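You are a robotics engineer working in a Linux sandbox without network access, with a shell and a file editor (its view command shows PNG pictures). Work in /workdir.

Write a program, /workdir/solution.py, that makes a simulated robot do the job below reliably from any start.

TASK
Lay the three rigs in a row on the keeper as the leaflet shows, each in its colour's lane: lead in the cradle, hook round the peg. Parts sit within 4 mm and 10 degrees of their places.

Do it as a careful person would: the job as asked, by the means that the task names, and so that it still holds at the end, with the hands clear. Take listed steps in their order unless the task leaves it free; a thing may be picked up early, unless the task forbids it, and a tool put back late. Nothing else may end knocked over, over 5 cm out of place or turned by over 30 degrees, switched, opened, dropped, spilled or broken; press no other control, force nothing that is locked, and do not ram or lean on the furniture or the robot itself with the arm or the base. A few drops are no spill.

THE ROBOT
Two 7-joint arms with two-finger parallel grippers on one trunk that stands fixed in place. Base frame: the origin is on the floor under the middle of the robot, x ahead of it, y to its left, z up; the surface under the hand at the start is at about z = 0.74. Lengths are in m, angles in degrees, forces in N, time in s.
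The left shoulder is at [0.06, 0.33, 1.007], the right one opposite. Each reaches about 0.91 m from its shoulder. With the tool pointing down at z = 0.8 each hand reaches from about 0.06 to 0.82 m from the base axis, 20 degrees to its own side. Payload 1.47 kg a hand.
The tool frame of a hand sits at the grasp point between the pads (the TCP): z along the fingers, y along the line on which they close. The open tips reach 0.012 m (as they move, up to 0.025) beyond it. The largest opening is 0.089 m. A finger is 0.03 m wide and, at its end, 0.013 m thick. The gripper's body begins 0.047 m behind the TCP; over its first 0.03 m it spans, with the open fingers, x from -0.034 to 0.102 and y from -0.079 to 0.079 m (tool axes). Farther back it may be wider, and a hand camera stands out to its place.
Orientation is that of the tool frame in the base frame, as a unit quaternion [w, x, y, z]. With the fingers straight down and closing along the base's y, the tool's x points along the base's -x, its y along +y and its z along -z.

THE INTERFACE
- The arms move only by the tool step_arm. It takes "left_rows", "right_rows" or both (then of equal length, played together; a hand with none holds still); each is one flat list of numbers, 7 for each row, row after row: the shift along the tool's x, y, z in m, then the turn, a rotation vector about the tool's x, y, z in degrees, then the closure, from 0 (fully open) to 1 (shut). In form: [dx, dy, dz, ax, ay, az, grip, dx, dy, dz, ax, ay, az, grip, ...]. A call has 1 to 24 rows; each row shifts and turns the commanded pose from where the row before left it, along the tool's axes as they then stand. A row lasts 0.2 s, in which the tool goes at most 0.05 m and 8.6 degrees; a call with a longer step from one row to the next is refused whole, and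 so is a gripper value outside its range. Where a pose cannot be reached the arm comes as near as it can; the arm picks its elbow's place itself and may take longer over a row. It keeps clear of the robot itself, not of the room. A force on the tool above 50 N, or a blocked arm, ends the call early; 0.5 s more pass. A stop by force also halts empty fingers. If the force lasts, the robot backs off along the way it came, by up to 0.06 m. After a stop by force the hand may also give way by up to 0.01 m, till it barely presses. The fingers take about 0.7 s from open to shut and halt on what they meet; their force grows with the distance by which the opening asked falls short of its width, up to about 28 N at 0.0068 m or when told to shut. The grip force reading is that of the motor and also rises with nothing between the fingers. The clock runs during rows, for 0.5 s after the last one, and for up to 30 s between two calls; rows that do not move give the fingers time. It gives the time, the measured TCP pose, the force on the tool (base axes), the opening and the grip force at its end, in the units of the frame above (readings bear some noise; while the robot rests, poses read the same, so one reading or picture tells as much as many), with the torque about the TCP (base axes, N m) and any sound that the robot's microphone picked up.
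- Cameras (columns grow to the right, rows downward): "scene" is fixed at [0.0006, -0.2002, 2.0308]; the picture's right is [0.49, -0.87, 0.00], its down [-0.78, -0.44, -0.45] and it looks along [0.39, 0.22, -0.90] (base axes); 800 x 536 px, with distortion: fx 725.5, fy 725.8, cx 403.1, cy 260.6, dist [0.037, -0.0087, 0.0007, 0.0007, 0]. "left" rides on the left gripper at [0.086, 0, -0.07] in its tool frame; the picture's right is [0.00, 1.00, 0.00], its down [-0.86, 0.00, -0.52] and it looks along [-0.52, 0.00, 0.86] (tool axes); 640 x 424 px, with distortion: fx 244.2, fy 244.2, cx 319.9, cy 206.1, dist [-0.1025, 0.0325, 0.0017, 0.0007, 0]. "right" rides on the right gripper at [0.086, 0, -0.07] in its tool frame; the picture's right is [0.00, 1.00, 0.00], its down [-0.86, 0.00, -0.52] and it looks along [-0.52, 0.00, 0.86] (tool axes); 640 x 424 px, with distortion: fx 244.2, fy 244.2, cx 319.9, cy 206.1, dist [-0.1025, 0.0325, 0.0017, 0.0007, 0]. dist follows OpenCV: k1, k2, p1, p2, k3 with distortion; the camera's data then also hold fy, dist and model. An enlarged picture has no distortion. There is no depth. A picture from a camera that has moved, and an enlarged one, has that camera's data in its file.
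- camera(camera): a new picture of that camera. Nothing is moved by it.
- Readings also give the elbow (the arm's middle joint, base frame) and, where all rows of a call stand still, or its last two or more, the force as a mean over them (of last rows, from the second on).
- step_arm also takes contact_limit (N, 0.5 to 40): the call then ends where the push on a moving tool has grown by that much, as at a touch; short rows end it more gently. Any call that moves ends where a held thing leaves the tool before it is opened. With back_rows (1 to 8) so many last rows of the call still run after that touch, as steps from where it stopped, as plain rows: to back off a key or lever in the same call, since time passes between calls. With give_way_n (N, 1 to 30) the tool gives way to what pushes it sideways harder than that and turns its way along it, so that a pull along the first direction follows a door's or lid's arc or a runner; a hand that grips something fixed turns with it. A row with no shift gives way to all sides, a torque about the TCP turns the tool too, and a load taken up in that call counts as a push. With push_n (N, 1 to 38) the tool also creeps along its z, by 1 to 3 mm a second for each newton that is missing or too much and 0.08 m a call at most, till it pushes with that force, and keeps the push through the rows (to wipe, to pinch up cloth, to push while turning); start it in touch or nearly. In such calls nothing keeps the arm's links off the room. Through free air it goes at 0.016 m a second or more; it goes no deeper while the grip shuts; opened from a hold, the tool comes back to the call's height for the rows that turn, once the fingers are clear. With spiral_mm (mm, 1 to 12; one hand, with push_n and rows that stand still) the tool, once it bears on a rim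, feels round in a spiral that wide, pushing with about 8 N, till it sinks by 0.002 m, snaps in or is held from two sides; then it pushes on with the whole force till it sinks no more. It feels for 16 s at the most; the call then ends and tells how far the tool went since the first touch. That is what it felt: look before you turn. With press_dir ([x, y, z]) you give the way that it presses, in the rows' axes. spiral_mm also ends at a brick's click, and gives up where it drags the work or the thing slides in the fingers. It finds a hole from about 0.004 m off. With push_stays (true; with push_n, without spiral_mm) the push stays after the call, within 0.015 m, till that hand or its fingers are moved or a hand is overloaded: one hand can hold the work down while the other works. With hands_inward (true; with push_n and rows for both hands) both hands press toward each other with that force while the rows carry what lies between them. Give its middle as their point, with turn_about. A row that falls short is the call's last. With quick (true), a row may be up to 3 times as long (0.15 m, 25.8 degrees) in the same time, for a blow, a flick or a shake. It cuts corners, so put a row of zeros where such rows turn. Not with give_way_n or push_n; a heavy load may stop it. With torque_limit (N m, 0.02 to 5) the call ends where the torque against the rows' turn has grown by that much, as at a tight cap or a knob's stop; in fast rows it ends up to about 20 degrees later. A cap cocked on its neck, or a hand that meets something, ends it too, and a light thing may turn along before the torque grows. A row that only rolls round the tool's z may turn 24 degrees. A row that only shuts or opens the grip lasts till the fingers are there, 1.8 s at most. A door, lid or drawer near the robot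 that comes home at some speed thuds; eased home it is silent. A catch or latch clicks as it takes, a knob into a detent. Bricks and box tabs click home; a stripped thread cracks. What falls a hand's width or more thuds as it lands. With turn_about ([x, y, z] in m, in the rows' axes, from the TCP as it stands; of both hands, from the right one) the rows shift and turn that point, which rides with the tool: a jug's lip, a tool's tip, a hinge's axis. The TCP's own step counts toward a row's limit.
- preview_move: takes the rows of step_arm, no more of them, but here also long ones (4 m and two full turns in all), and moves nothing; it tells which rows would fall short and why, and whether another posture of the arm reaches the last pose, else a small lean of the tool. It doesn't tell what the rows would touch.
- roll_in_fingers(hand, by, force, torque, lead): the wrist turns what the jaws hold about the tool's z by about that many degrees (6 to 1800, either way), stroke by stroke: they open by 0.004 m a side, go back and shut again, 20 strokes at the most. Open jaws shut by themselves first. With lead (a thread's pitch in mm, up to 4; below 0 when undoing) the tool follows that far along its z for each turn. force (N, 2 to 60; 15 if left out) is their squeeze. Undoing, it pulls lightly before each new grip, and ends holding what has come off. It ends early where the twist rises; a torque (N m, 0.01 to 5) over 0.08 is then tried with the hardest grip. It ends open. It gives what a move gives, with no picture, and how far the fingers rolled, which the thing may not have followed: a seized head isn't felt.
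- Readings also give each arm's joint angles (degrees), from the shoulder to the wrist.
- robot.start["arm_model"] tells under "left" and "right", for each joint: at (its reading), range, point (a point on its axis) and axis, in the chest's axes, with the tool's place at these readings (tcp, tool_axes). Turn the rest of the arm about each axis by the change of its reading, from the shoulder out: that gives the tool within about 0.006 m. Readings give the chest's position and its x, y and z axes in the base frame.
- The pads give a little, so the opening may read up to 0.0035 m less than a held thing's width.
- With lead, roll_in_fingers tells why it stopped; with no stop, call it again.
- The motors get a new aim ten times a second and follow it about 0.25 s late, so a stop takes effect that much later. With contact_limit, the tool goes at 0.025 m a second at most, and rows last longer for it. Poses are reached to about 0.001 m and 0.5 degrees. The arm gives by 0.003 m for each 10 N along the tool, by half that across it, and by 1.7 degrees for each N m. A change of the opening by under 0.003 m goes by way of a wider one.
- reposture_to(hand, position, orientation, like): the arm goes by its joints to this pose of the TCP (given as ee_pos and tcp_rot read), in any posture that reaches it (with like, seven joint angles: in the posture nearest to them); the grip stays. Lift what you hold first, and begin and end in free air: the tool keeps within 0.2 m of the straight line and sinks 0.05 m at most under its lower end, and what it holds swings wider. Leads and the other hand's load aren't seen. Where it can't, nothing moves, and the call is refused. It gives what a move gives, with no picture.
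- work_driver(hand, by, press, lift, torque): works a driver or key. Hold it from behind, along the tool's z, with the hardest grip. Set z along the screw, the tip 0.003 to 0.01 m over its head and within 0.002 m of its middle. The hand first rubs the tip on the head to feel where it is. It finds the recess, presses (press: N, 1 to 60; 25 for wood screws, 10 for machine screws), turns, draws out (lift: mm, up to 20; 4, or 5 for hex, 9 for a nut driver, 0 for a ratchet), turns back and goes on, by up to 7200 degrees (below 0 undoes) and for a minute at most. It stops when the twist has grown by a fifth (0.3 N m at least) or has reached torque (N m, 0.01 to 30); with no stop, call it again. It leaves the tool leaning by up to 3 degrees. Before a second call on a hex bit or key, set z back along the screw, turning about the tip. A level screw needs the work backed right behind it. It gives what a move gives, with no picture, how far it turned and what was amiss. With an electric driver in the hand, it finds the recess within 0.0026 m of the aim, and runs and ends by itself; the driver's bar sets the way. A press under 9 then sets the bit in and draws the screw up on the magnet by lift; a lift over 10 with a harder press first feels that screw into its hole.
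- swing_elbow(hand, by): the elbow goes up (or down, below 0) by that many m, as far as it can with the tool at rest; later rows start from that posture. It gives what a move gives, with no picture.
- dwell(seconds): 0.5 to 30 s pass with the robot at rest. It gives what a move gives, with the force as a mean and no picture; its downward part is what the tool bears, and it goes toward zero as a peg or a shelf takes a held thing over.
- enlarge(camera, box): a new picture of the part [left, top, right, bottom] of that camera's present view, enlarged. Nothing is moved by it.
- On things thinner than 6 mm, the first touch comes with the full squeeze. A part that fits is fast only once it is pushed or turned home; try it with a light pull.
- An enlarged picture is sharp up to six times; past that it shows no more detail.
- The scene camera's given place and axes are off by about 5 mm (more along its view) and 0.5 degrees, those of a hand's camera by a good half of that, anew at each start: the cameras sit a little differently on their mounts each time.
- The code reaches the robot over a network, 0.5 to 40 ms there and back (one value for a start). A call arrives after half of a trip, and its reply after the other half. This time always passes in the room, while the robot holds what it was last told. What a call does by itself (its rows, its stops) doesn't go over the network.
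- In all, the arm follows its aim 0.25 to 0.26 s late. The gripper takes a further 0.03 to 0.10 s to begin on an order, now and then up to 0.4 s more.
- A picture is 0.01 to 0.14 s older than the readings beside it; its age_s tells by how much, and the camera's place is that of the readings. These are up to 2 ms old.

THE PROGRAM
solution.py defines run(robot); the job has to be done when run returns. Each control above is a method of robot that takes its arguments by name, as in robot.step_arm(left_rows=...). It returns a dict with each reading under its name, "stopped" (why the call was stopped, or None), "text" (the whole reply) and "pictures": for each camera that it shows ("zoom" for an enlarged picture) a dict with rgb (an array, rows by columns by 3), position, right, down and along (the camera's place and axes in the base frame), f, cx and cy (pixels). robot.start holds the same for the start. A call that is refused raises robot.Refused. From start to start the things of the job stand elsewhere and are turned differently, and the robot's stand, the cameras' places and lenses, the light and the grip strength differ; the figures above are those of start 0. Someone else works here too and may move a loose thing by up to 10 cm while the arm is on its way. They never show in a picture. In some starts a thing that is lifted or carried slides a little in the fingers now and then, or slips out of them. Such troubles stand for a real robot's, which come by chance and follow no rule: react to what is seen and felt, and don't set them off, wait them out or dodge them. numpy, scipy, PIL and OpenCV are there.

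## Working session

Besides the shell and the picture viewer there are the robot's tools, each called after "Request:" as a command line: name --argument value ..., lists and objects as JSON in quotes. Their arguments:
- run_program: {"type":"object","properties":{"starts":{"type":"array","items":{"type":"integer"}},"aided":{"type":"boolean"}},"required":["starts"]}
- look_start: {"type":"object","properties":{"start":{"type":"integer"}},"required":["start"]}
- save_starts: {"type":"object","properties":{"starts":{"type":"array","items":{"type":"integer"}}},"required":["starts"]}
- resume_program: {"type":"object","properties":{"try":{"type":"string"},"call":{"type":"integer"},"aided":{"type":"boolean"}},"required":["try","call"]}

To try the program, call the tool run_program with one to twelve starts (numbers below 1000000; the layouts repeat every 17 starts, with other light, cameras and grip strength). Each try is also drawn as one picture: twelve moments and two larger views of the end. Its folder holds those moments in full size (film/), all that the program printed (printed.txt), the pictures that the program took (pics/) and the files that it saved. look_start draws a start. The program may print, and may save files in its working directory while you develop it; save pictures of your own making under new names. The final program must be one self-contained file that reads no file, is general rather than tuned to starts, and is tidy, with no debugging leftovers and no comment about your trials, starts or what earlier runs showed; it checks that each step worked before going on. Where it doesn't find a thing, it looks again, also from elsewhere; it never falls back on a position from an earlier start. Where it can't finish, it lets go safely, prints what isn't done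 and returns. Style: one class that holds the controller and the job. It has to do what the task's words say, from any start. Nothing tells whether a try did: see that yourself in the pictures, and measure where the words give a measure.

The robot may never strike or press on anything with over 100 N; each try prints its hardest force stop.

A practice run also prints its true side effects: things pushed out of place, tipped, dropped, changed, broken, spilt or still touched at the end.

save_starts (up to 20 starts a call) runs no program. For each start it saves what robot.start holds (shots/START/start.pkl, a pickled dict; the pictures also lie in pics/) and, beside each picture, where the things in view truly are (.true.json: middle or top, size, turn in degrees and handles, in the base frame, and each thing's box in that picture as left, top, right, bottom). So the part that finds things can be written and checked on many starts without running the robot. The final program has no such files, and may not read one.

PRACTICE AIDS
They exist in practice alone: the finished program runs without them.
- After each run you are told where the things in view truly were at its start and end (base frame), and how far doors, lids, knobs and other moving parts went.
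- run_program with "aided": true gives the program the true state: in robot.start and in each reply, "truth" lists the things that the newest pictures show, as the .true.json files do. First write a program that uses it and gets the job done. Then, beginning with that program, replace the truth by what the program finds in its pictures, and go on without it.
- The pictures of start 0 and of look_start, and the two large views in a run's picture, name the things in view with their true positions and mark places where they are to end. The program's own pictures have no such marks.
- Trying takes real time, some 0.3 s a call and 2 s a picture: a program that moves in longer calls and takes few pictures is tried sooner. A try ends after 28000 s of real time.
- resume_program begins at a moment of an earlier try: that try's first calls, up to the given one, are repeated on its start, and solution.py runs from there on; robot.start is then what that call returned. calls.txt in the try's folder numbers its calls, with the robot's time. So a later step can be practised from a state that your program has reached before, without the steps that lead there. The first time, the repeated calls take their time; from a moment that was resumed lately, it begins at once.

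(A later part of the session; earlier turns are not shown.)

View /tmp/m.png

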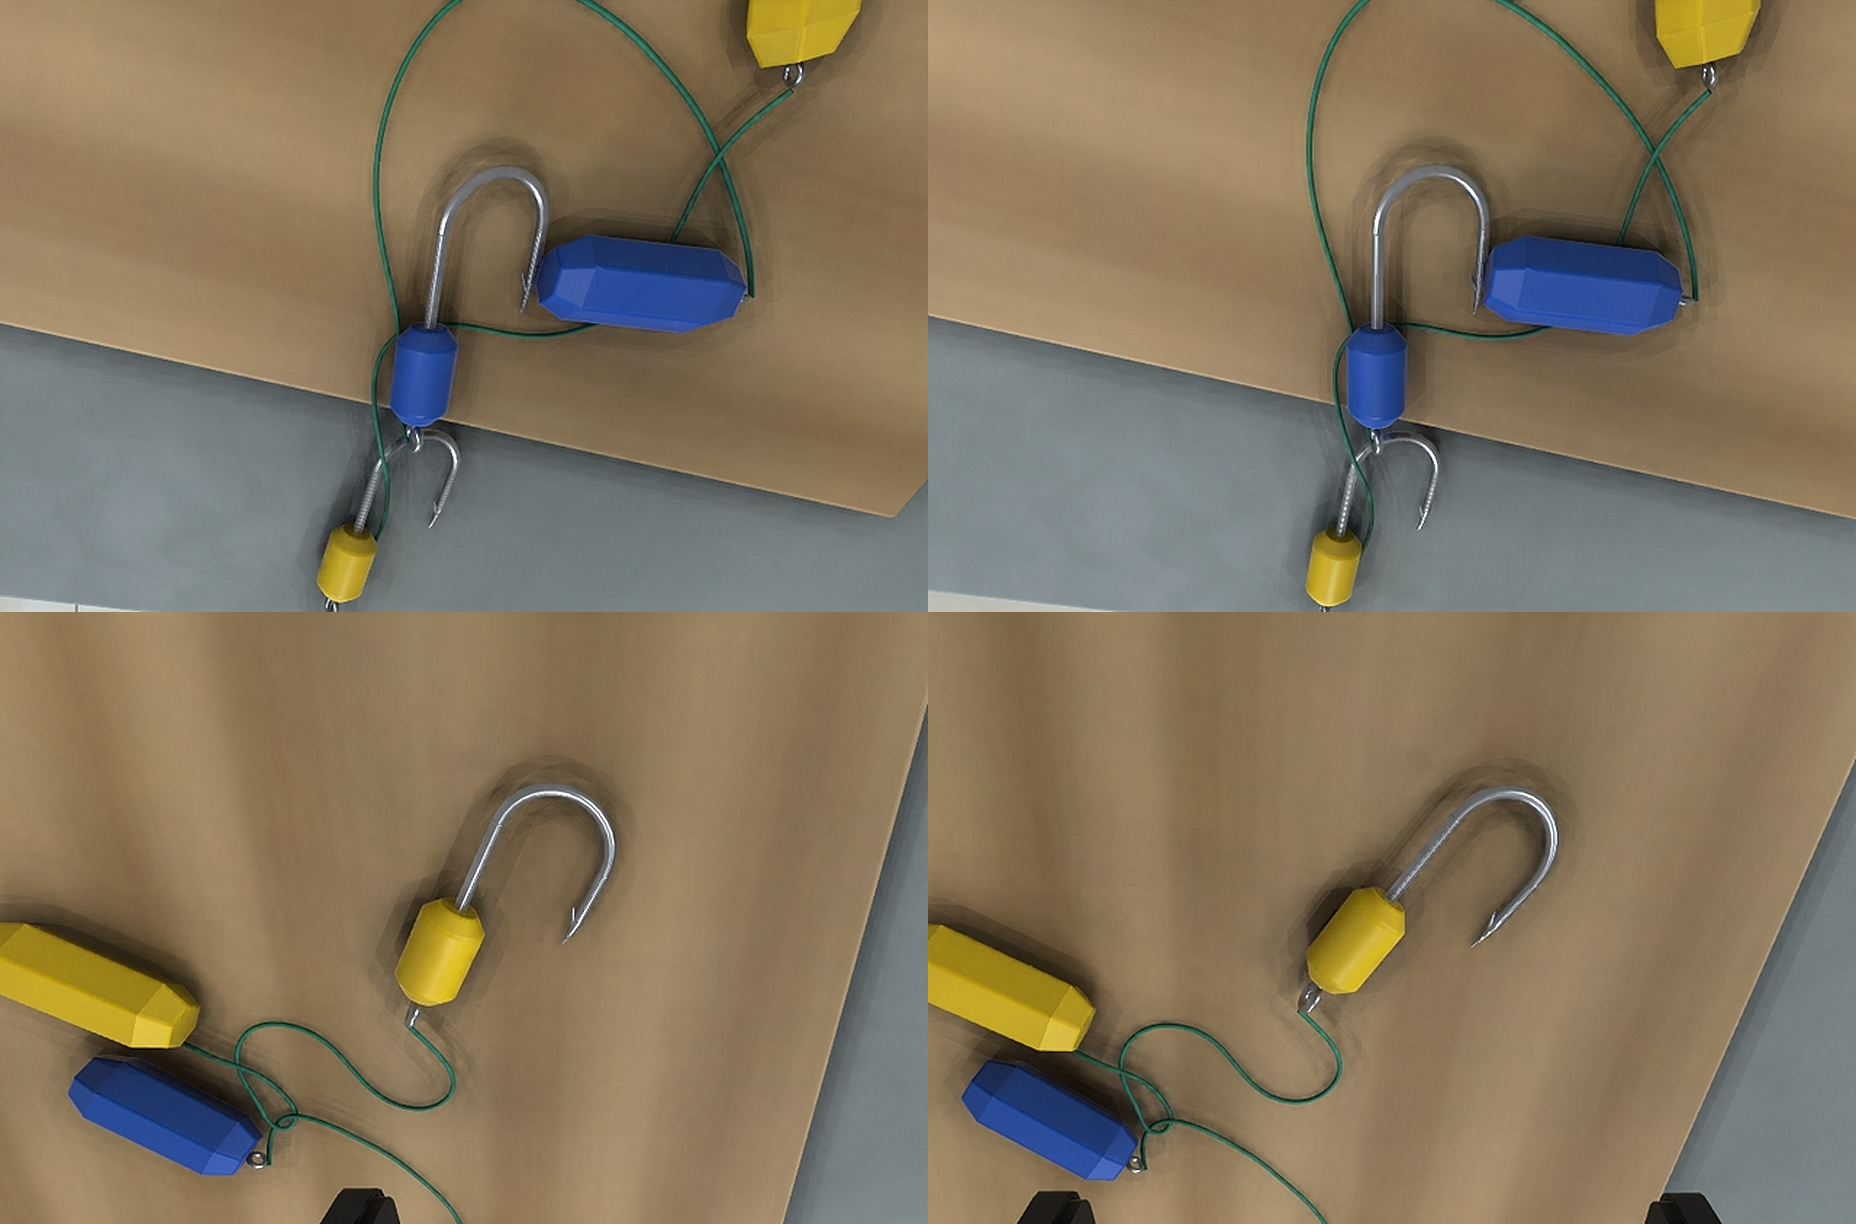

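```bash
cd /workdir; wc -l dev/p1_vision.py dev/p2_job.py dev/p3_debug.py; sed -n 1,400p dev/p2_job.py
```

```text
  573 dev/p1_vision.py
  795 dev/p2_job.py
   93 dev/p3_debug.py
 1461 total


# ---------------------------------------------------------------- the robot and the job

FLIP = np.diag([1.0, -1.0, -1.0])       # between a hand's frame and its tool frame
TIP = 0.025                             # finger tips beyond the TCP
WRIST = np.array([0, 0, TIP + 0.247])   # in the hand's frame
CAMERA = np.array([0.086, 0, TIP + 0.07])  # in the hand's frame
FULL_OPENING = 0.089
ROW_TIME, MAX_ROWS = 0.2, 24
UP = np.array([0, 0, 1.0, 0, 0, 0])
SIDE = {"left": -1, "right": 1}
STRETCH = (0.172, 0.638)                # least and most from shoulder to wrist
ELBOW_HOUSING = 0.10                    # from the elbow joint, along its axis
CAMERA_REACH = 0.115                    # from the hand's axis
WALL_GAP = 0.21                         # from the keeper's middle, past the cradles
LEAFLET_GAP = 0.27                      # from the keeper's middle, past the blue lane
EDGE_GAP = 0.14                         # from the keeper's middle, as near to the table's edge as is safe

OTHER = {"hook": "lead", "lead": "hook"}
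DIAMETER = {"hook": 0.014, "lead": 0.018}
RADIUS = {"hook": 0.007, "lead": 0.008}                 # height of a lying part's axis
WIDTH = {"hook": (0.010, 0.017), "lead": (0.013, 0.022)}  # openings that mean it is held
EYE = {"hook": np.array([-0.020, 0, 0]), "lead": np.array([0.025, 0, 0])}
HANG = {"hook": 0.252, "lead": 0.273}   # how far the rest of the rig hangs below the held part's eye
TOPPLE = {"hook": [(0.220, 0.14)], "lead": [(0.05, 0.255), (0.12, 0.19)]}  # run and height of that eye
TRAIL = {"hook": np.array([-0.085, 0, 0.085]), "lead": np.array([0, 0, 0.08])}  # where it is laid down from
SEAT = {"hook": np.array([0, 0.104, 0.007, 90, 0, 0]), "lead": np.array([0, -0.119, 0.008, 90, 0, 0])}
POST_TOP = {"hook": 0.010, "lead": 0.012}
BEND = np.array([0.032, -0.012, 0])     # middle of the hook's bend
TETHER = 0.195                          # greatest distance between the eyes that leaves the braid slack
TABLE = -0.012                          # in the keeper's frame
LANDING = {"lead": np.array([0.16, -0.095, TABLE]), "hook": np.array([0.16, 0.11, TABLE])}
STAGE = {"lead": {colour: np.array([0.15, -0.06, TABLE + 0.008, 90, 0, 0]) for colour in LANES},
         "hook": {"red": np.array([0.026, 0.03, 0.007, 80, 0, 0]),
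                  "yellow": np.array([0.028, 0.03, 0.007, 80, 0, 0]),
                  "blue": np.array([0.14, 0.07, TABLE + 0.007, 55, 0, 0])}}
MOST_TOPPLES = 4                        # for one lead, to bring its eye upright
MOST_NUDGES = 3                         # for a part that does not lie true in its place
MOST_STEPS = 30                         # for one rig


class RigJob:
    """Controls the arms and does the job."""

    def __init__(self, robot):
        self.robot = robot
        self.state = robot.start
        self.model = robot.start["arm_model"]
        self.chest = np.array(robot.start["chest position"])
        self.closure = {hand: 0.0 for hand in SIDE}
        self.mount = {}
        self.keeper = None
        self.wall = self.shoulder("right")[1] - 0.16
        self.leaflet = np.inf
        self.views = []
        self.misses = self.nudges = 0
        self.topples = dict.fromkeys(LANES, 0)
        self.at = {colour: {} for colour in LANES}
        self.seated = {colour: set() for colour in LANES}

    # ------------------------------------------------------------ arm geometry

    def pose(self, hand):
        w, x, y, z = self.state[hand + "_tcp_rot"]
        rotation = Rotation.from_quat([x, y, z, w]).as_matrix() @ FLIP
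        tips = np.array(self.state[hand + "_ee_pos"]) - TIP * rotation[:, 2]
        return pose_of(tips, rotation)

    def shoulder(self, hand):
        return self.chest + self.model[hand]["point"][0]

    def wrist(self, hand, pose):
        """The wrist's place as seen from the shoulder."""
        return place(pose, WRIST) - self.shoulder(hand)

    def heading(self, hand, pose):
        x, y, _ = self.wrist(hand, pose)
        return np.degrees(np.arctan2(y, x))

    def stretch(self, hand, pose):
        x, y, z = self.wrist(hand, pose)
        return np.hypot(np.hypot(x, y) - 0.076, z)

    def unwound(self, hand, pose, limit=166):
        """The pose with its yaw counted, and kept, within the range of the last joint."""
        heading = self.heading(hand, pose)
        return np.r_[pose[:3], heading + np.clip(wrap(pose[3] - heading), -limit, limit), pose[4:]]

    def leaned(self, hand, pose):
        """The pose with the hand leaning out or in as far as the reach needs, and that lean."""
        heading = np.radians(self.heading(hand, pose))
        axis = np.array([np.sin(heading), -np.cos(heading), 0]) * np.sign(self.stretch(hand, pose) - STRETCH[0])
        for lean in range(0, 41):
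            result = pose_of(pose[:3], Rotation.from_rotvec(lean * axis, degrees=True).as_matrix() @ axes(pose))
            if STRETCH[0] <= self.stretch(hand, result) <= STRETCH[1]:
                break
        return result, lean

    def posture(self, hand, pose, swivel):
        """Joint angles for a pose with the third joint at swivel, and the elbow housing's place."""
        model = self.model[hand]
        points, joint_axes = np.array(model["point"]) + self.chest, unit(np.array(model["axis"]))
        tool = self.chest + model["tcp"] + np.r_[np.zeros((1, 3)), 0.1 * np.array(model["tool_axes"])]
        goal = place(pose, [0, 0, TIP] + np.r_[np.zeros((1, 3)), 0.1 * FLIP])

        def moved(marks, free, joints):
            change = np.insert(free, 2, swivel) - model["at"]
            turns = Rotation.from_rotvec(joint_axes * change[:, None], degrees=True).as_matrix()
            for joint in reversed(range(joints)):
                marks = points[joint] + (marks - points[joint]) @ turns[joint].T
            return marks

        heading = self.heading(hand, pose)
        guess = [SIDE[hand] * heading - swivel, 10, 110, 0, 60, SIDE[hand] * wrap(heading - pose[3])]
        free = least_squares(lambda free: (moved(tool, free, 7) - goal).ravel(), guess, x_scale=50, max_nfev=40).x
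        return np.insert(free, 2, swivel), moved(points[3] - ELBOW_HOUSING * joint_axes[3], free, 3)

    def swivel(self, hand):
        return self.state[hand + "_joint angles"][2]

    def crowding(self, hand, poses, swivel):
        """How far the elbow comes into a wide margin before the wall, at these poses."""
        if hand == "left":
            return 0.0
        return max(0.0, self.wall + 0.11 - min(self.posture(hand, pose, swivel)[1][1] for pose in poses))

    def swivel_for(self, hand, poses):
        """The third joint's angle that keeps the elbow off the wall at these poses."""
        return min((0, 15, -15), key=lambda swivel: self.crowding(hand, poses, swivel) + 3e-4 * abs(swivel))

    def must_swivel(self, hand, poses):
        now = self.crowding(hand, poses, self.swivel(hand))
        return abs(self.swivel(hand)) > 45 or (
            now > 0.04 and now > self.crowding(hand, poses, self.swivel_for(hand, poses)) + 0.01)

    def camera_is_clear(self, pose):
        """Whether the camera of a low hand at this pose stays off the wall and the leaflet."""
        x, y, _ = place(np.r_[pose[:4], 0, 0], [CAMERA_REACH, 0, 0])
        return y > self.wall + 0.015 and x < max(self.leaflet, pose[0] + 0.04)

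    # ------------------------------------------------------------ motion

    def travel(self, hand, target, swivel):
        """Go through free air by the joints, which also sets the elbow's lean."""
        target = self.unwound(hand, self.leaned(hand, target)[0])
        joints, _ = self.posture(hand, target, swivel)
        x, y, z, w = Rotation.from_matrix(axes(target) @ FLIP).as_quat().tolist()
        try:
            self.state = self.robot.reposture_to(hand=hand, position=place(target, [0, 0, TIP]).tolist(),
                                                 orientation=[w, x, y, z], like=joints.tolist())
        except self.robot.Refused:
            return self.glide(hand, target)
        return not self.state["stopped"]

    def mind_elbow(self, hand, target):
        """Lean the elbow away from the wall, with the hand at rest, if the way to this pose needs it."""
        poses = [self.pose(hand), target]
        for _ in range(2):
            if self.must_swivel(hand, poses):
                now = self.swivel(hand)
                self.travel(hand, poses[0], np.clip(self.swivel_for(hand, poses), now - 32, now + 32))

    def turn_to(self, hand, yaw):
        """Turn the hand on the spot by its last joint alone."""
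        pose = self.pose(hand)
        if abs(wrap(yaw - pose[3])) > 35:
            self.travel(hand, np.r_[pose[:3], yaw, pose[4:]], self.swivel(hand))

    def glide(self, hand, target, speed=0.2, ease=2, pivot=(0, 0, 0), **options):
        """Move the hand's pivot point in a straight line; speed builds up twice over ease rows.

        Returns False if the move was stopped.
        """
        start, end = self.unwound(hand, self.pose(hand), 180), self.unwound(hand, target)
        start, end = (np.r_[place(pose, pivot), pose[3:]] for pose in (start, end))
        change = end - start
        steps = max(1, np.linalg.norm(change[:3]) / (speed * ROW_TIME), np.linalg.norm(change[3:]) / 7.5)
        legs = int(np.ceil(steps / (MAX_ROWS - 2 * ease + 1)))
        profile = np.ones(int(np.ceil(steps / legs)))
        profile = np.convolve(np.convolve(profile, np.ones(ease)), np.ones(ease))
        for leg in range(legs):
            path = start + change * (leg + np.cumsum(profile)[:, None] / profile.sum()) / legs
            path[:, :3] -= axes(path) @ pivot
            if not self.follow(hand, path, **options):
                return False
        return True

    def follow(self, hand, path, **options):
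        rows, last = [], self.pose(hand)
        for pose in path:
            tool = axes(last) @ FLIP
            shift = (place(pose, [0, 0, TIP]) - place(last, [0, 0, TIP])) @ tool
            turn = Rotation.from_matrix(tool.T @ axes(pose) @ FLIP).as_rotvec(degrees=True)
            rows += [*shift.tolist(), *turn.tolist(), self.closure[hand]]
            last = pose
        self.state = self.robot.step_arm(**{hand + "_rows": rows}, **options)
        return not self.state["stopped"]

    def wait(self, hand, rows=2):
        self.state = self.robot.step_arm(**{hand + "_rows": [0, 0, 0, 0, 0, 0, self.closure[hand]] * rows})

    def set_opening(self, hand, opening):
        self.closure[hand] = float(np.clip(1 - opening / FULL_OPENING, 0, 1))
        self.wait(hand, 1)

    def rise(self, hand, height, **options):
        target = self.pose(hand) + height * UP
        return self.glide(hand, self.leaned(hand, target)[0], **options)

    def approach(self, hand, target):
        """Go to a pose above the work without passing low over anything on the way."""
        too_near = self.wall + 0.087 - min(target[1], place(target, WRIST)[1])
        target = self.leaned(hand, target + [0, max(too_near, 0), 0, 0, 0, 0])[0]
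        start, end = self.unwound(hand, self.pose(hand), 180), self.unwound(hand, target)
        ahead = [target, target - 0.05 * UP]
        if (np.linalg.norm(end[:2] - start[:2]) < 0.12 and abs(end[3] - start[3]) < 35
                and not self.must_swivel(hand, ahead)):
            if start[2] < end[2] - 0.02:
                self.rise(hand, end[2] - start[2])
            return self.glide(hand, target)
        clear = PART_LEVEL + 0.13
        if start[2] < clear - 0.01:
            self.rise(hand, clear - start[2])
        if not self.travel(hand, np.r_[target[:2], max(target[2], clear), target[3:]], self.swivel_for(hand, ahead)):
            return False
        return target[2] >= clear or self.glide(hand, target)

    def lower(self, hand, target, speed=0.012):
        """Go gently to a pose, or until a touch; returns how far above it the hand stays."""
        self.glide(hand, target, speed=speed, ease=1, contact_limit=2.5)
        return self.pose(hand)[2] - target[2]

    def holds(self, hand, kind):
        narrowest, widest = WIDTH[kind]
        return self.closure[hand] == 1 and narrowest < self.state[hand + "_width"] < widest

    def park(self, hand):
        """Take a hand out of the other one's way."""
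        rest = np.array([0.30, 0.52, 1.055] if hand == "left" else [0.50, self.wall + 0.15, 1.20])
        if np.linalg.norm(self.pose(hand)[:3] - rest) > 0.02:
            self.approach(hand, np.r_[rest, 0, 0, 0])

    def use(self, hand):
        """Make room for this hand, and see that its camera is calibrated."""
        self.park("left" if hand == "right" else "right")
        if hand not in self.mount:
            self.calibrate(hand)

    # ------------------------------------------------------------ looking

    def look(self, hand, point, half):
        """An enlarged view that reaches about half metres round a point."""
        self.wait(hand)
        lens = self.robot.start["pictures"][hand]
        rows, columns = lens["rgb"].shape[:2]
        x, y, z = local(self.pose(hand), point) - CAMERA
        ahead = max(-0.515 * x - 0.857 * z, 0.02)
        flat = np.array([-y, 0.515 * z - 0.857 * x]) / ahead
        flat *= 1 + lens["dist"][0] * min(flat @ flat, 1.5)
        size = np.clip(lens["f"] * half / ahead, rows / 12, rows / 2) * np.array([columns / rows, 1])
        middle = np.clip(flat * lens["f"] + [lens["cx"], lens["cy"]], size, [columns, rows] - size)
        box = np.r_[middle - size, middle + size].round().astype(int).tolist()
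        picture = self.robot.enlarge(camera=hand, box=box)["pictures"]["zoom"]
        view = make_view(picture, self.mount.get(hand, np.zeros(6)))
        if self.keeper is not None:
            ignore_keeper(view, self.keeper)
        return view

    def look_down(self, hand, point, half, offset, yaw=90, pitch=-15):
        """A view of a point from a camera at this offset from it."""
        pose = np.array([0, 0, 0, yaw, pitch, 0], float)
        pose[:3] = point + offset - place(pose, CAMERA)
        self.closure[hand] = 0.0
        self.approach(hand, pose)
        return self.look(hand, point, half)

    def find_keeper(self):
        """Search for the keeper, and measure it along with the right camera's mount."""
        for x, y in ((0.45, -0.28), (0.45, -0.10), (0.35, -0.28), (0.55, -0.20), (0.45, 0.10)):
            keeper = spot_keeper(self.look_down("right", np.array([x, y, KEEPER_TOP]), 0.24, (0, 0.11, 0.44)))
            if keeper is not None:
                if self.keeper is None:
                    self.wall, self.leaflet = keeper[1] - WALL_GAP, keeper[0] + LEAFLET_GAP
                self.keeper = keeper
                return self.calibrate("right")
        raise RuntimeError("the keeper was not found")

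    def calibrate(self, hand):
        """Find the error of a hand camera's mount, and the keeper's exact pose, from the stripes."""
        stations = {"right": (((0, 0.03, 0.34), 90, -26), ((0, 0.11, 0.21), 90, -3), ((0.05, 0, 0.30), 0, -21),
                              ((0, -0.11, 0.21), -90, -3), ((0, -0.02, 0.27), -90, -26)),
                    "left": (((-0.08, 0.22, 0.30), 110, 3), ((-0.04, 0.24, 0.36), 70, 0))}[hand]
        views = []
        for _ in range(2):
            views += [self.look_down(hand, self.keeper[:3], 0.10, *station) for station in stations]
            free = ("mount", "keeper") if hand == "right" else ("mount",)
            mount, keeper, misfit = fit_keeper(views, np.zeros(6), self.keeper, free)
            if misfit < 0.0008:
                self.mount[hand], self.keeper = mount, keeper
                return
        raise RuntimeError("the keeper's stripes could not be measured")

    def follow_keeper(self):
        """Take up the keeper's new place if it has been moved; False if it is not in view."""
        view = self.look("right", self.keeper[:3], 0.19)
        _, keeper, misfit = fit_keeper([view], self.mount["right"], self.keeper, ("keeper",))
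        moved = relative(self.keeper, keeper)
        if misfit < 0.0006 and np.linalg.norm(moved[:2]) + 0.0025 * abs(moved[3]) > 0.003:
            self.keeper = keeper
        return misfit < 0.0006

    def survey(self, colour):
        """Search for the parts of a rig whose place is not known, first round the one that is."""
        self.use("right")
        self.views = []
        spots = place(self.keeper, [[x, y, 0] for y in (0.41, 0.14, 0.55, 0.28, 0.02) for x in (-0.06, 0.06)])
        for known in self.at[colour].values():
            spots = spots[np.argsort(np.linalg.norm(spots - known[:3], axis=1))[:6]]
        for spot in spots:
            self.views.append(self.look_down("right", spot, 0.25, (0, 0.02, 0.46)))
            found = match_parts(self.views, colour, self.at[colour])
            if len(found) == 2:
                break
        self.at[colour] = found
        # On its own stripe a part shows only from close by.
        for kind, y in product(BODY, (-0.055, 0, 0.055)):
            if kind not in found and OTHER[kind] in self.seated[colour]:
                found[kind] = compose(self.keeper, np.array([LANES[colour], y, RADIUS[kind], 90, 0, 0]))
                self.examine("right", colour, kind)

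    def grip_yaw(self, pose):
        """The hand's yaw for a part: with the camera at its front, if there is room for it."""
        return pose[3] if self.camera_is_clear(pose) else pose[3] + 180

    def examine(self, hand, colour, kind):
        """Measure a lying part from close by and stay above it; None if it is not there."""
        pose = self.at[colour].pop(kind)
        for _ in range(2):
            yaw, views = self.grip_yaw(pose), []
            stance, asides = np.r_[pose[:3], yaw, 0, 0], (0.045 if np.sin(np.radians(yaw)) > 0 else -0.045, 0)
            off_stripe = np.abs(local(self.keeper, pose[:3])[:2] - [LANES[colour], 0]) - STRIPE
            if kind == "lead" and off_stripe.max() < 0.006:
                # Seen at a slant, it stands out from its stripe.
                stance[3], asides = self.keeper[3] + 90, (0.09, -0.09)
            for aside in asides:
                self.approach(hand, compose(stance, np.array([-0.025, aside, 0.06, 0, 0, 0])))
                views.append(self.look(hand, place(pose, BEND / 3 * (kind == "hook")), 0.065))
            fit, sure = measure_part(views, colour, kind, pose)
            if sure:
                self.at[colour][kind] = fit.pose
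                return fit.pose
            if fit is None or fit.wire < 0.4:
                break
            pose = np.r_[fit.pose[:2], pose[2], fit.pose[3:]]
        return None

    def in_hand(self, hand, colour, kind, held):
        """Where the held part now sits in the hand's frame."""
        pose = compose(self.pose(hand), held)
        view = self.look(hand, place(pose, BEND / 2 * (kind == "hook")), 0.036)
        for loose in (1, 3):
            fit = fit_part([view], colour, kind, pose, np.array([0.003, 0.003, 0.001, 5, 5, 8]) * loose)
            if fit.misfit < 0.0008 and fit.wire > 0.45:
                return relative(self.pose(hand), fit.pose)
            pose = fit.pose
        return held

    # ------------------------------------------------------------ handling

    def feel(self, hand):
        """Press a little on what a finger stands on; returns the level direction away from it."""
        pose = self.pose(hand)
        self.follow(hand, [pose - 0.0025 * UP])
        self.wait(hand, 3)
        force, torque = (np.array(self.state[hand + key]) @ axes(pose) for key in ("_contact_force", "_ft_torque"))
        self.follow(hand, [pose])
        return unit(axes(pose) @ [torque[1] + TIP * force[0], TIP * force[1] - torque[0], 0] * [1, 1, 0])

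    def pick(self, hand, colour, kind, pose, bite):
        """Pinch a part with the tips bite below its axis, or as deep as they get.

        Returns the part's pose in the hand, or None, and the way out from what kept a finger up, or None.
        A part that cannot be pinched for that is drawn out that way.
        """
        yaw = self.grip_yaw(pose)
        along = np.sign(np.cos(np.radians(yaw - pose[3])))
        roll = 7 if kind == "hook" else np.clip(pose[5], -10, 10)
        grip = np.r_[pose[:3], yaw, along * np.clip(pose[4], -12, 12) / 2, along * roll]
        grip = compose(self.leaned(hand, grip)[0], -bite * UP)
        self.closure[hand] = 1 - (DIAMETER[kind] + (0.009, 0.015)[self.misses % 2]) / FULL_OPENING
        self.turn_to(hand, yaw)
        reached, way_out = -np.inf, None
        if self.glide(hand, compose(grip, 0.02 * UP), speed=0.12):
            reached = bite - self.lower(hand, grip)
            way_out = self.feel(hand) if reached < bite - 0.0015 else None
        if reached > -0.004:
            if reached < bite - 0.001:
                self.follow(hand, [self.pose(hand) + 0.0006 * UP])
            self.set_opening(hand, 0)
```

```bash
cd /workdir; sed -n 400,900p dev/p2_job.py
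```

```text
            self.set_opening(hand, 0)
            self.wait(hand)
        if self.holds(hand, kind):
            self.misses = 0
            held = relative(self.pose(hand), pose)
            return np.r_[held[0], 0, held[2], 0 if along > 0 else 180, held[4:]], way_out
        self.release(hand, kind)
        if way_out is None:
            self.misses += 1
        else:
            stroke = 0.03 * way_out
            stroke[0] = max(stroke[0], min(self.keeper[0] - EDGE_GAP - pose[0], 0))
            self.rub(hand, kind, pose, stroke, yaw)
            self.at[colour][kind] = pose + np.r_[0.7 * stroke, 0, 0, 0]
        return None, None

    def release(self, hand, kind):
        if self.closure[hand] == 1:
            self.set_opening(hand, max(DIAMETER[kind], self.state[hand + "_width"]) + 0.007)
        self.wait(hand, 1)
        self.glide(hand, compose(self.pose(hand), 0.045 * UP), speed=0.08)
        self.closure[hand] = 0.0

    def shift(self, hand, colour, kind, held, spot):
        """Move the held part a little way, and lay it at a level pose."""
        self.glide(hand, np.r_[self.pose(hand)[:2], spot[2] + 0.04, self.pose(hand)[3:]], speed=0.05)
        self.turn_to(hand, spot[3] - held[3])
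        self.glide(hand, np.r_[spot[:2], spot[2] + 0.04, self.pose(hand)[3:]], speed=0.1)
        self.put_down(hand, colour, kind, held, spot)

    def rub(self, hand, kind, pose, stroke, yaw):
        """Bear on a lying part's top with the shut finger tips, and draw them along by a stroke."""
        start = self.leaned(hand, np.r_[pose[:3] - stroke / 4 + [0, 0, RADIUS[kind]], yaw, 0, 0])[0]
        self.closure[hand] = 1.0
        self.turn_to(hand, yaw)
        if self.glide(hand, start + 0.016 * UP, speed=0.06) and self.lower(hand, start - 0.004 * UP) < 0.010:
            shares = np.linspace(0, 1, 8 + int(np.linalg.norm(stroke) / 0.005))
            self.follow(hand, self.pose(hand) + np.outer(shares, np.r_[stroke, 0, 0, 0]), push_n=3.5)
        self.rise(hand, 0.045, speed=0.08)
        self.closure[hand] = 0.0

    def roll_over(self, hand, pose):
        """Roll a hook's bead under the finger tips toward its proper side; returns its new pose."""
        turn = min((RESTING_ROLL - pose[5]) % 360, 125)
        stroke = -2 * RADIUS["hook"] * np.radians(turn + 10) * axes(np.r_[pose[:4], 0, 0])[:, 1]
        yaw = min(pose[3] + 90, pose[3] - 90, key=lambda yaw: abs(wrap(yaw - self.heading(hand, pose)))
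                  + 180 * (not self.camera_is_clear(np.r_[pose[:3], yaw, 0, 0])))
        self.rub(hand, "hook", np.r_[place(pose, [-0.002, 0, 0]), pose[3:]], stroke, yaw)
        return np.r_[pose[:3] + stroke / 2, pose[3], 0, pose[5] + turn]

    def put_down(self, hand, colour, kind, held, spot):
        """Lay the held part at a level pose; a hook is tilted toward its resting roll."""
        resting = 0.0
        if kind == "hook":
            resting = 180 - RESTING_ROLL if abs(wrap(held[5] - RESTING_ROLL)) > 105 else RESTING_ROLL
        along = np.cos(np.radians(held[3]))
        tilt = along * np.array([np.clip(-held[4], -15, 15), np.clip(wrap(resting - held[5]), -30, 30)])
        target = np.r_[spot[:3], spot[3] - held[3], tilt]
        target = compose(self.leaned(hand, target)[0], np.r_[-held[:3], 0, 0, 0])
        fingers = place(target, [[x, y, 0] for x in (-0.015, 0.015) for y in (-0.026, 0.026)])
        part = place(compose(target, held), np.vstack([BODY[kind]] + [WIRE] * (kind == "hook")))
        target[2] += spot[2] - RADIUS[kind] - min(fingers[:, 2].min(), part[:, 2].min())
        self.glide(hand, target + 0.02 * UP, speed=0.1)
        if self.holds(hand, kind):
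            self.lower(hand, target - 0.012 * UP)
            self.rise(hand, 0.001)
        self.at[colour].pop(kind, None)
        if self.holds(hand, kind):
            self.at[colour][kind] = compose(self.pose(hand), held)
        self.release(hand, kind)

    def move_eye(self, hand, kind, held, yaw, legs, **options):
        """Move the held part's eye along legs of point, speed and ease; False if it is lost or stopped."""
        eye = place(held, EYE[kind])
        for point, speed, ease in legs:
            target = compose(self.leaned(hand, np.r_[point, yaw, 0, 0])[0], np.r_[-eye, 0, 0, 0])
            self.mind_elbow(hand, target)
            if not (self.holds(hand, kind) and self.glide(hand, target, speed, ease, eye, **options)):
                return False
        return self.holds(hand, kind)

    def hoist(self, hand, colour, kind, held, yaw, goal):
        """Lift a rig by the held part till the other one hangs free, and carry it to above a point.

        Moves with the rig hanging are eased over one period of its swing, so that it does not swing.
        """
        start = place(compose(self.pose(hand), held), EYE[kind])
        below = self.at[colour].get(OTHER[kind], start)[:3].copy()
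        out = below[:2] - self.shoulder(hand)[:2]
        below[:2] -= unit(out) * max(np.linalg.norm(out) - 0.64, 0)
        self.at[colour], self.seated[colour] = {}, set()
        if not self.move_eye(hand, kind, held, self.pose(hand)[3],
                             [(start + [0, 0, 0.04], 0.05, 2), (below + [0, 0, 0.17], 0.12, 2)]):
            return False
        turned = compose(np.r_[below + [0, 0, 0.17], yaw, 0, 0], np.r_[-place(held, EYE[kind]), 0, 0, 0])
        high = KEEPER_TOP + HANG[kind] + 0.05
        route = [(np.r_[below[:2], high], 0.05, 5)]
        if below[1] > goal[1] + 0.35:
            route += [(np.r_[goal[0], goal[1] + 0.3, high], 0.2, 5)]
        return (self.travel(hand, turned, self.swivel_for(hand, [turned]))
                and self.move_eye(hand, kind, held, yaw, route + [(np.r_[goal[:2], high], 0.2, 5)]))

    def land(self, hand, colour, kind, held, landing, way):
        """Lay the hanging part down on a point so that it falls the given way."""
        route = [(landing - 0.008 * way + [0, 0, HANG[kind] + 0.008], 0.06, 5)]
        route += [(landing + run * way + [0, 0, height], 0.06, 2) for run, height in TOPPLE[kind]]
        if not self.move_eye(hand, kind, held, self.pose(hand)[3], route):
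            return False
        heading = np.degrees(np.arctan2(way[1], way[0])) + 180 * (kind == "lead")
        self.at[colour][OTHER[kind]] = np.r_[landing + 0.032 * way + [0, 0, 0.008], heading, 0, 0]
        return True

    def abandon(self, hand, kind):
        """Set down whatever the hand still holds, right below it."""
        if self.holds(hand, kind):
            pose = self.pose(hand)
            self.glide(hand, np.r_[pose[:2], min(pose[2], PART_LEVEL + 0.04), pose[3:]], speed=0.08)
            self.lower(hand, np.r_[pose[:2], PART_LEVEL - 0.015, pose[3:]], speed=0.02)
        self.release(hand, kind)

    # ------------------------------------------------------------ the job

    def seat_of(self, colour, kind):
        return compose(self.keeper, SEAT[kind] + [LANES[colour], 0, 0, 0, 0, 0])

    def stage_of(self, colour, kind):
        """Where a part waits within the braid's reach of its place."""
        return compose(self.keeper, STAGE[kind][colour])

    def hand_for(self, pose):
        """The right hand if it reaches, else the one that has to lean less."""
        leans = {hand: self.leaned(hand, np.r_[pose[:3], 0, 0, 0])[1] for hand in ("right", "left")}
        return "right" if leans["right"] <= 4 else min(leans, key=leans.get)

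    def free_layout(self, hand, kind):
        """The landing, the way of falling and the held part's pose at the clearest place within reach."""
        clutter = clutter_map(self.views[:2], self.keeper)
        best, least = None, np.inf
        for x in np.arange(-0.08, 0.081, 0.02):
            for y in np.arange(0.23, 0.55, 0.02):
                for way in COMPASS[::4]:
                    ends = np.array([[x, y], [x, y] - 0.19 * way])
                    spot, landing = place(self.keeper, np.c_[ends, [-0.003, -0.003]])
                    far = max(np.linalg.norm((point - self.shoulder(each))[:2]) for point in (spot, landing)
                              for each in {hand, "right"})
                    if abs(ends[1, 0]) > 0.10 or ends[1, 1] < 0.21:
                        continue
                    cost = clutter(ends) + 20 * max(far - 0.64, 0)
                    if cost < least:
                        best, least = (landing, spot), cost
        landing, spot = best
        x, y, _ = (landing - spot) * np.sign(EYE[kind][0])
        return landing, unit(spot - landing), np.r_[spot + [0, 0, RADIUS[kind]], np.degrees(np.arctan2(y, x)), 0, 0]

    def keeper_layout(self, colour, kind, hanging):
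        """The landing, the way of falling and the held part's pose for laying a rig out by the keeper.

        A lead keeps its spin as it hangs, so it lies with its eye upright if it falls along the plane
        in which that eye stood when it was lifted.
        """
        heading = -90
        if kind == "hook":
            heading = np.clip(105 + wrap(2 * (hanging[3] + hanging[5] - self.keeper[3] - 105)) / 2, 70, 150)
        way = axes(np.array([0, 0, 0, self.keeper[3] + heading, 0, 0]))[:, 0]
        return place(self.keeper, LANDING[OTHER[kind]]) - 0.03 * way, way, self.stage_of(colour, kind)

    def fetch(self, colour, kind, aside=False):
        """Bring a rig by one part to the keeper, or aside, where the left hand leaves it for the right."""
        hand = self.hand_for(self.at[colour][kind])
        self.use(hand)
        pose = self.examine(hand, colour, kind)
        held, way_out = (None, None) if pose is None else self.pick(hand, colour, kind, pose, 0.004)
        if held is None:
            return False
        if way_out is not None:
            # Held by its top only, it is moved away from what kept a finger up.
            self.seated[colour] = set()
            spot = pose[:3] + 0.024 * way_out
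            if spot[0] < self.keeper[0] - EDGE_GAP:
                spot = pose[:3] + [0.06, 0, 0.009]
            self.shift(hand, colour, kind, held, np.r_[spot, pose[3], 0, 0])
            return False
        aside, hanging = aside or hand == "left", self.at[colour].get(OTHER[kind], pose)
        landing, way, spot = self.free_layout(hand, kind) if aside else self.keeper_layout(colour, kind, hanging)
        carried = self.hoist(hand, colour, kind, held, spot[3] - held[3] if aside else self.keeper[3] + 90, landing)
        if carried and not aside:
            self.follow_keeper()
            landing, way, spot = self.keeper_layout(colour, kind, hanging)
        if carried and self.land(hand, colour, kind, held, landing, way):
            # Laid down while it moves ahead, a hook trails its braid and does not catch it.
            self.turn_to(hand, spot[3] - held[3])
            if self.move_eye(hand, kind, held, spot[3] - held[3], [(place(spot, EYE[kind] + TRAIL[kind]), 0.08, 2)]):
                self.put_down(hand, colour, kind, held, spot)
                return kind in self.at[colour]
        self.abandon(hand, kind)
        return False

    def seat_lead(self, colour):
        """Take the lead of a rig that lies by the keeper and lay it in its cradle.

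        One that lies with its eye askew is put back, turned so that toppling it anew rights it.
        """
        self.use("right")
        pose = self.examine("right", colour, "lead")
        held, way_out = (None, None) if pose is None else self.pick("right", colour, "lead", pose, 0.003)
        if held is None:
            return False
        self.rise("right", 0.04, speed=0.06)
        seat, spot, askew = self.seat_of(colour, "lead"), self.stage_of(colour, "lead"), 0
        ready = way_out is None and held[3] == 0 and self.holds("right", "lead")
        if ready and self.topples[colour] < MOST_TOPPLES:
            pose = compose(self.pose("right"), self.in_hand("right", colour, "lead", held))
            askew = ring_roll(self.look("right", place(pose, RING.mean(0)), 0.01), pose)
        if ready and not askew:
            # Brought in from the front, the lead keeps the braid off the cradles.
            self.turn_to("right", seat[3])
            if self.move_eye("right", "lead", held, seat[3], [(place(seat, EYE["lead"] + [0.03, 0, 0.045]), 0.08, 2)]):
                return self.set_in(colour, "lead", held)
        spot[3] += 10 - askew
        self.shift("right", colour, "lead", held, spot)
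        if askew and "lead" in self.at[colour]:
            self.at[colour]["lead"][5] = askew
            self.topples[colour] += 1
        return bool(askew)

    def seat_hook(self, colour):
        """Take the hook of a rig whose lead is seated and lay it round its peg."""
        self.use("right")
        pose = self.examine("right", colour, "hook")
        if pose is None:
            return False
        spot, upright = self.stage_of(colour, "hook"), abs(wrap(pose[5] - RESTING_ROLL)) < 22
        if 120 < pose[5] % 360 < 325 and np.linalg.norm(pose[:3] - spot[:3]) < 0.035:
            self.at[colour]["hook"] = self.roll_over("right", pose)
            return False
        held, way_out = self.pick("right", colour, "hook", pose, 0.002)
        if held is None:
            return False
        # On an arc round the lead the braid is lifted off any post that it lies behind.
        seat = self.seat_of(colour, "hook")
        arc = place(self.keeper, [[LANES[colour], y, z] for y, z in ((0.015, 0.14), (0.068, 0.095), (0.084, 0.04))])
        if upright and way_out is None and held[3] == 0 and self.rise("right", 0.04, speed=0.06):
            self.turn_to("right", seat[3])
            if (self.move_eye("right", "hook", held, seat[3], [(arc[0], 0.12, 2)])
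                    and self.move_eye("right", "hook", held, seat[3], [(point, 0.025, 1) for point in arc[1:]],
                                      contact_limit=2.5)):
                return self.set_in(colour, "hook", held) and self.check(colour, "lead")
        self.shift("right", colour, "hook", held, spot)
        return False

    def set_in(self, colour, kind, held):
        """Set the part that the right hand holds near its place into it, and check the result."""
        seat = self.seat_of(colour, kind)

        def hand_pose():
            """With the tips on the posts; a hook's bend dips over the peg."""
            hand = np.r_[seat[:3], seat[3] - held[3], 0, 0]
            point, goal = np.zeros(3), seat[:3]
            if kind == "hook":
                hand[4:] = np.clip(6 - held[4], -5, 12), np.clip(2 - held[5], -8, 8)
                point, goal = BEND, place(seat, BEND)
            hand[:2] += (goal - place(compose(hand, held), point))[:2]
            hand[2] = self.keeper[2] + POST_TOP[kind]
            return hand

        self.at[colour].pop(kind, None)
        self.mind_elbow("right", hand_pose())
        self.glide("right", hand_pose() + 0.018 * UP, speed=0.06)
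        if self.holds("right", kind):
            held = self.in_hand("right", colour, kind, held)
            self.glide("right", hand_pose() + 0.014 * UP, speed=0.05)
            self.lower("right", hand_pose() - 0.001 * UP, speed=0.008)
        self.release("right", kind)
        self.nudges = 0
        return self.check(colour, kind)

    def nearly_seated(self, colour, kind):
        off = relative(self.seat_of(colour, kind), self.at[colour][kind])
        return (np.abs(off) < [0.03 if kind == "lead" else 0.012, 0.007, 0.012, 25, 30, 45]).all()

    def nudge(self, colour, kind):
        """Press home a part that has caught on the rim of its place."""
        self.use("right")
        pose, seat = self.at[colour][kind], self.seat_of(colour, kind)
        self.approach("right", np.r_[pose[:3], seat[3:]] + 0.05 * UP)
        self.rub("right", kind, pose, (seat[:3] - pose[:3]) * [1, 1, 0], seat[3])
        self.nudges += 1
        return self.check(colour, kind)

    def check(self, colour, kind):
        """Measure whether a part sits in its place."""
        self.seated[colour].discard(kind)
        self.at[colour].pop(kind, None)
        views = []
        for aside in (-0.03, 0.03):
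            seat = self.seat_of(colour, kind)
            self.approach("right", compose(seat, np.array([0.03 if kind == "lead" else -0.03, aside, 0.06, 0, 0, 0])))
            views.append(self.look("right", place(seat, BEND / 2 * (kind == "hook")), 0.045))
        fit, sure = measure_part(views, colour, kind, seat)
        if fit is not None:
            self.at[colour][kind] = fit.pose
        off = relative(seat, fit.pose) if sure else np.full(6, np.inf)
        # The dark gap between peg and wire makes a seated hook look rolled.
        if np.linalg.norm(off[:3]) < 0.0035 and np.linalg.norm(off[3:5]) < 8 and abs(off[5]) < (
                18 if kind == "hook" else 9):
            self.seated[colour].add(kind)
            self.nudges = 0
            return True
        if not self.follow_keeper():
            self.find_keeper()
        return not np.allclose(self.seat_of(colour, kind), seat, atol=1e-3) and self.check(colour, kind)

    def loose(self, colour):
        """The parts of a rig that have been found and are not seated."""
        return [kind for kind in ("hook", "lead") if kind in self.at[colour] and kind not in self.seated[colour]]

    def handle(self, colour, failures):
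        """The part to lift a rig by: the hook, or in turns the lead when that keeps failing."""
        loose = self.loose(colour)
        return loose[failures // 2 % len(loose)]

    def step(self, colour, failures):
        """Take the next step that a rig needs; returns whether it brought the rig further."""
        at, kind = self.at[colour], "hook" if "lead" in self.seated[colour] else "lead"
        caught = kind in at and self.nearly_seated(colour, kind)
        if caught and self.nudges < MOST_NUDGES:
            return self.nudge(colour, kind)
        if kind == "hook" and failures < 8:
            return self.seat_hook(colour)
        cradle = place(self.seat_of(colour, "lead"), EYE["lead"])
        if (len(self.loose(colour)) == 2 and not caught and failures < 4 and abs(wrap(at["lead"][5])) < 45
                and np.linalg.norm(place(at["hook"], EYE["hook"]) - cradle) < TETHER):
            return self.seat_lead(colour)
        return self.fetch(colour, self.handle(colour, failures))

    def uncover(self, colour):
        """Lay aside any rig whose hook lies on this one's braid and would be caught up by it."""
        self.at[colour] = {}
        self.survey(colour)
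        if len(self.at[colour]) < 2:
            return
        ends = np.array([place(self.at[colour]["hook"], EYE["hook"]), self.at[colour]["lead"][:3]])
        view = self.look_down("right", ends.mean(0), 0.17, (0, -0.03, 0.40))
        braid, views = trace_braid(view, ends), self.views + [view]
        for other in (each for each in LANES if each != colour and not self.seated[each]):
            self.at[other] = match_parts(views, other, {})
            if "hook" in self.at[other] and meets_braid(view, braid, self.at[other]["hook"]):
                self.at[colour] = {}
                for failures in range(6):
                    if len(self.at[other]) < 2:
                        self.survey(other)
                    if not self.loose(other) or self.fetch(other, self.handle(other, failures), aside=True):
                        break

    def lay(self, colour):
        """Work on a rig until its lead and then its hook are seated, or it is not to be found."""
        if not self.seated[colour]:
            self.uncover(colour)
        failures = fruitless = 0
        for _ in range(MOST_STEPS):
            if len(self.seated[colour]) == 2 or fruitless == 3:
                break
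            if len(self.at[colour]) < 2:
                self.survey(colour)
            if self.loose(colour):
                failures = 0 if self.step(colour, failures) else failures + 1
            else:
                fruitless += 1

    def work(self):
        self.park("left")
        self.find_keeper()
        for _ in range(3):
            for colour in LANES:
                self.lay(colour)
            if all([self.check(colour, kind) for colour in LANES for kind in ("lead", "hook")]):
                break

    def run(self):
        try:
            self.work()
        except (RuntimeError, self.robot.Refused) as error:
            print(f"Stopped: {error}")
        for hand, kind in product(SIDE, BODY):
            if self.holds(hand, kind):
                self.abandon(hand, kind)
        for hand in SIDE:
            self.park(hand)
        for colour in LANES:
            for kind in ("lead", "hook"):
                if kind not in self.seated[colour]:
                    print(f"Not done: the {colour} {kind} is not in its place.")


def run(robot):
    RigJob(robot).run()
```

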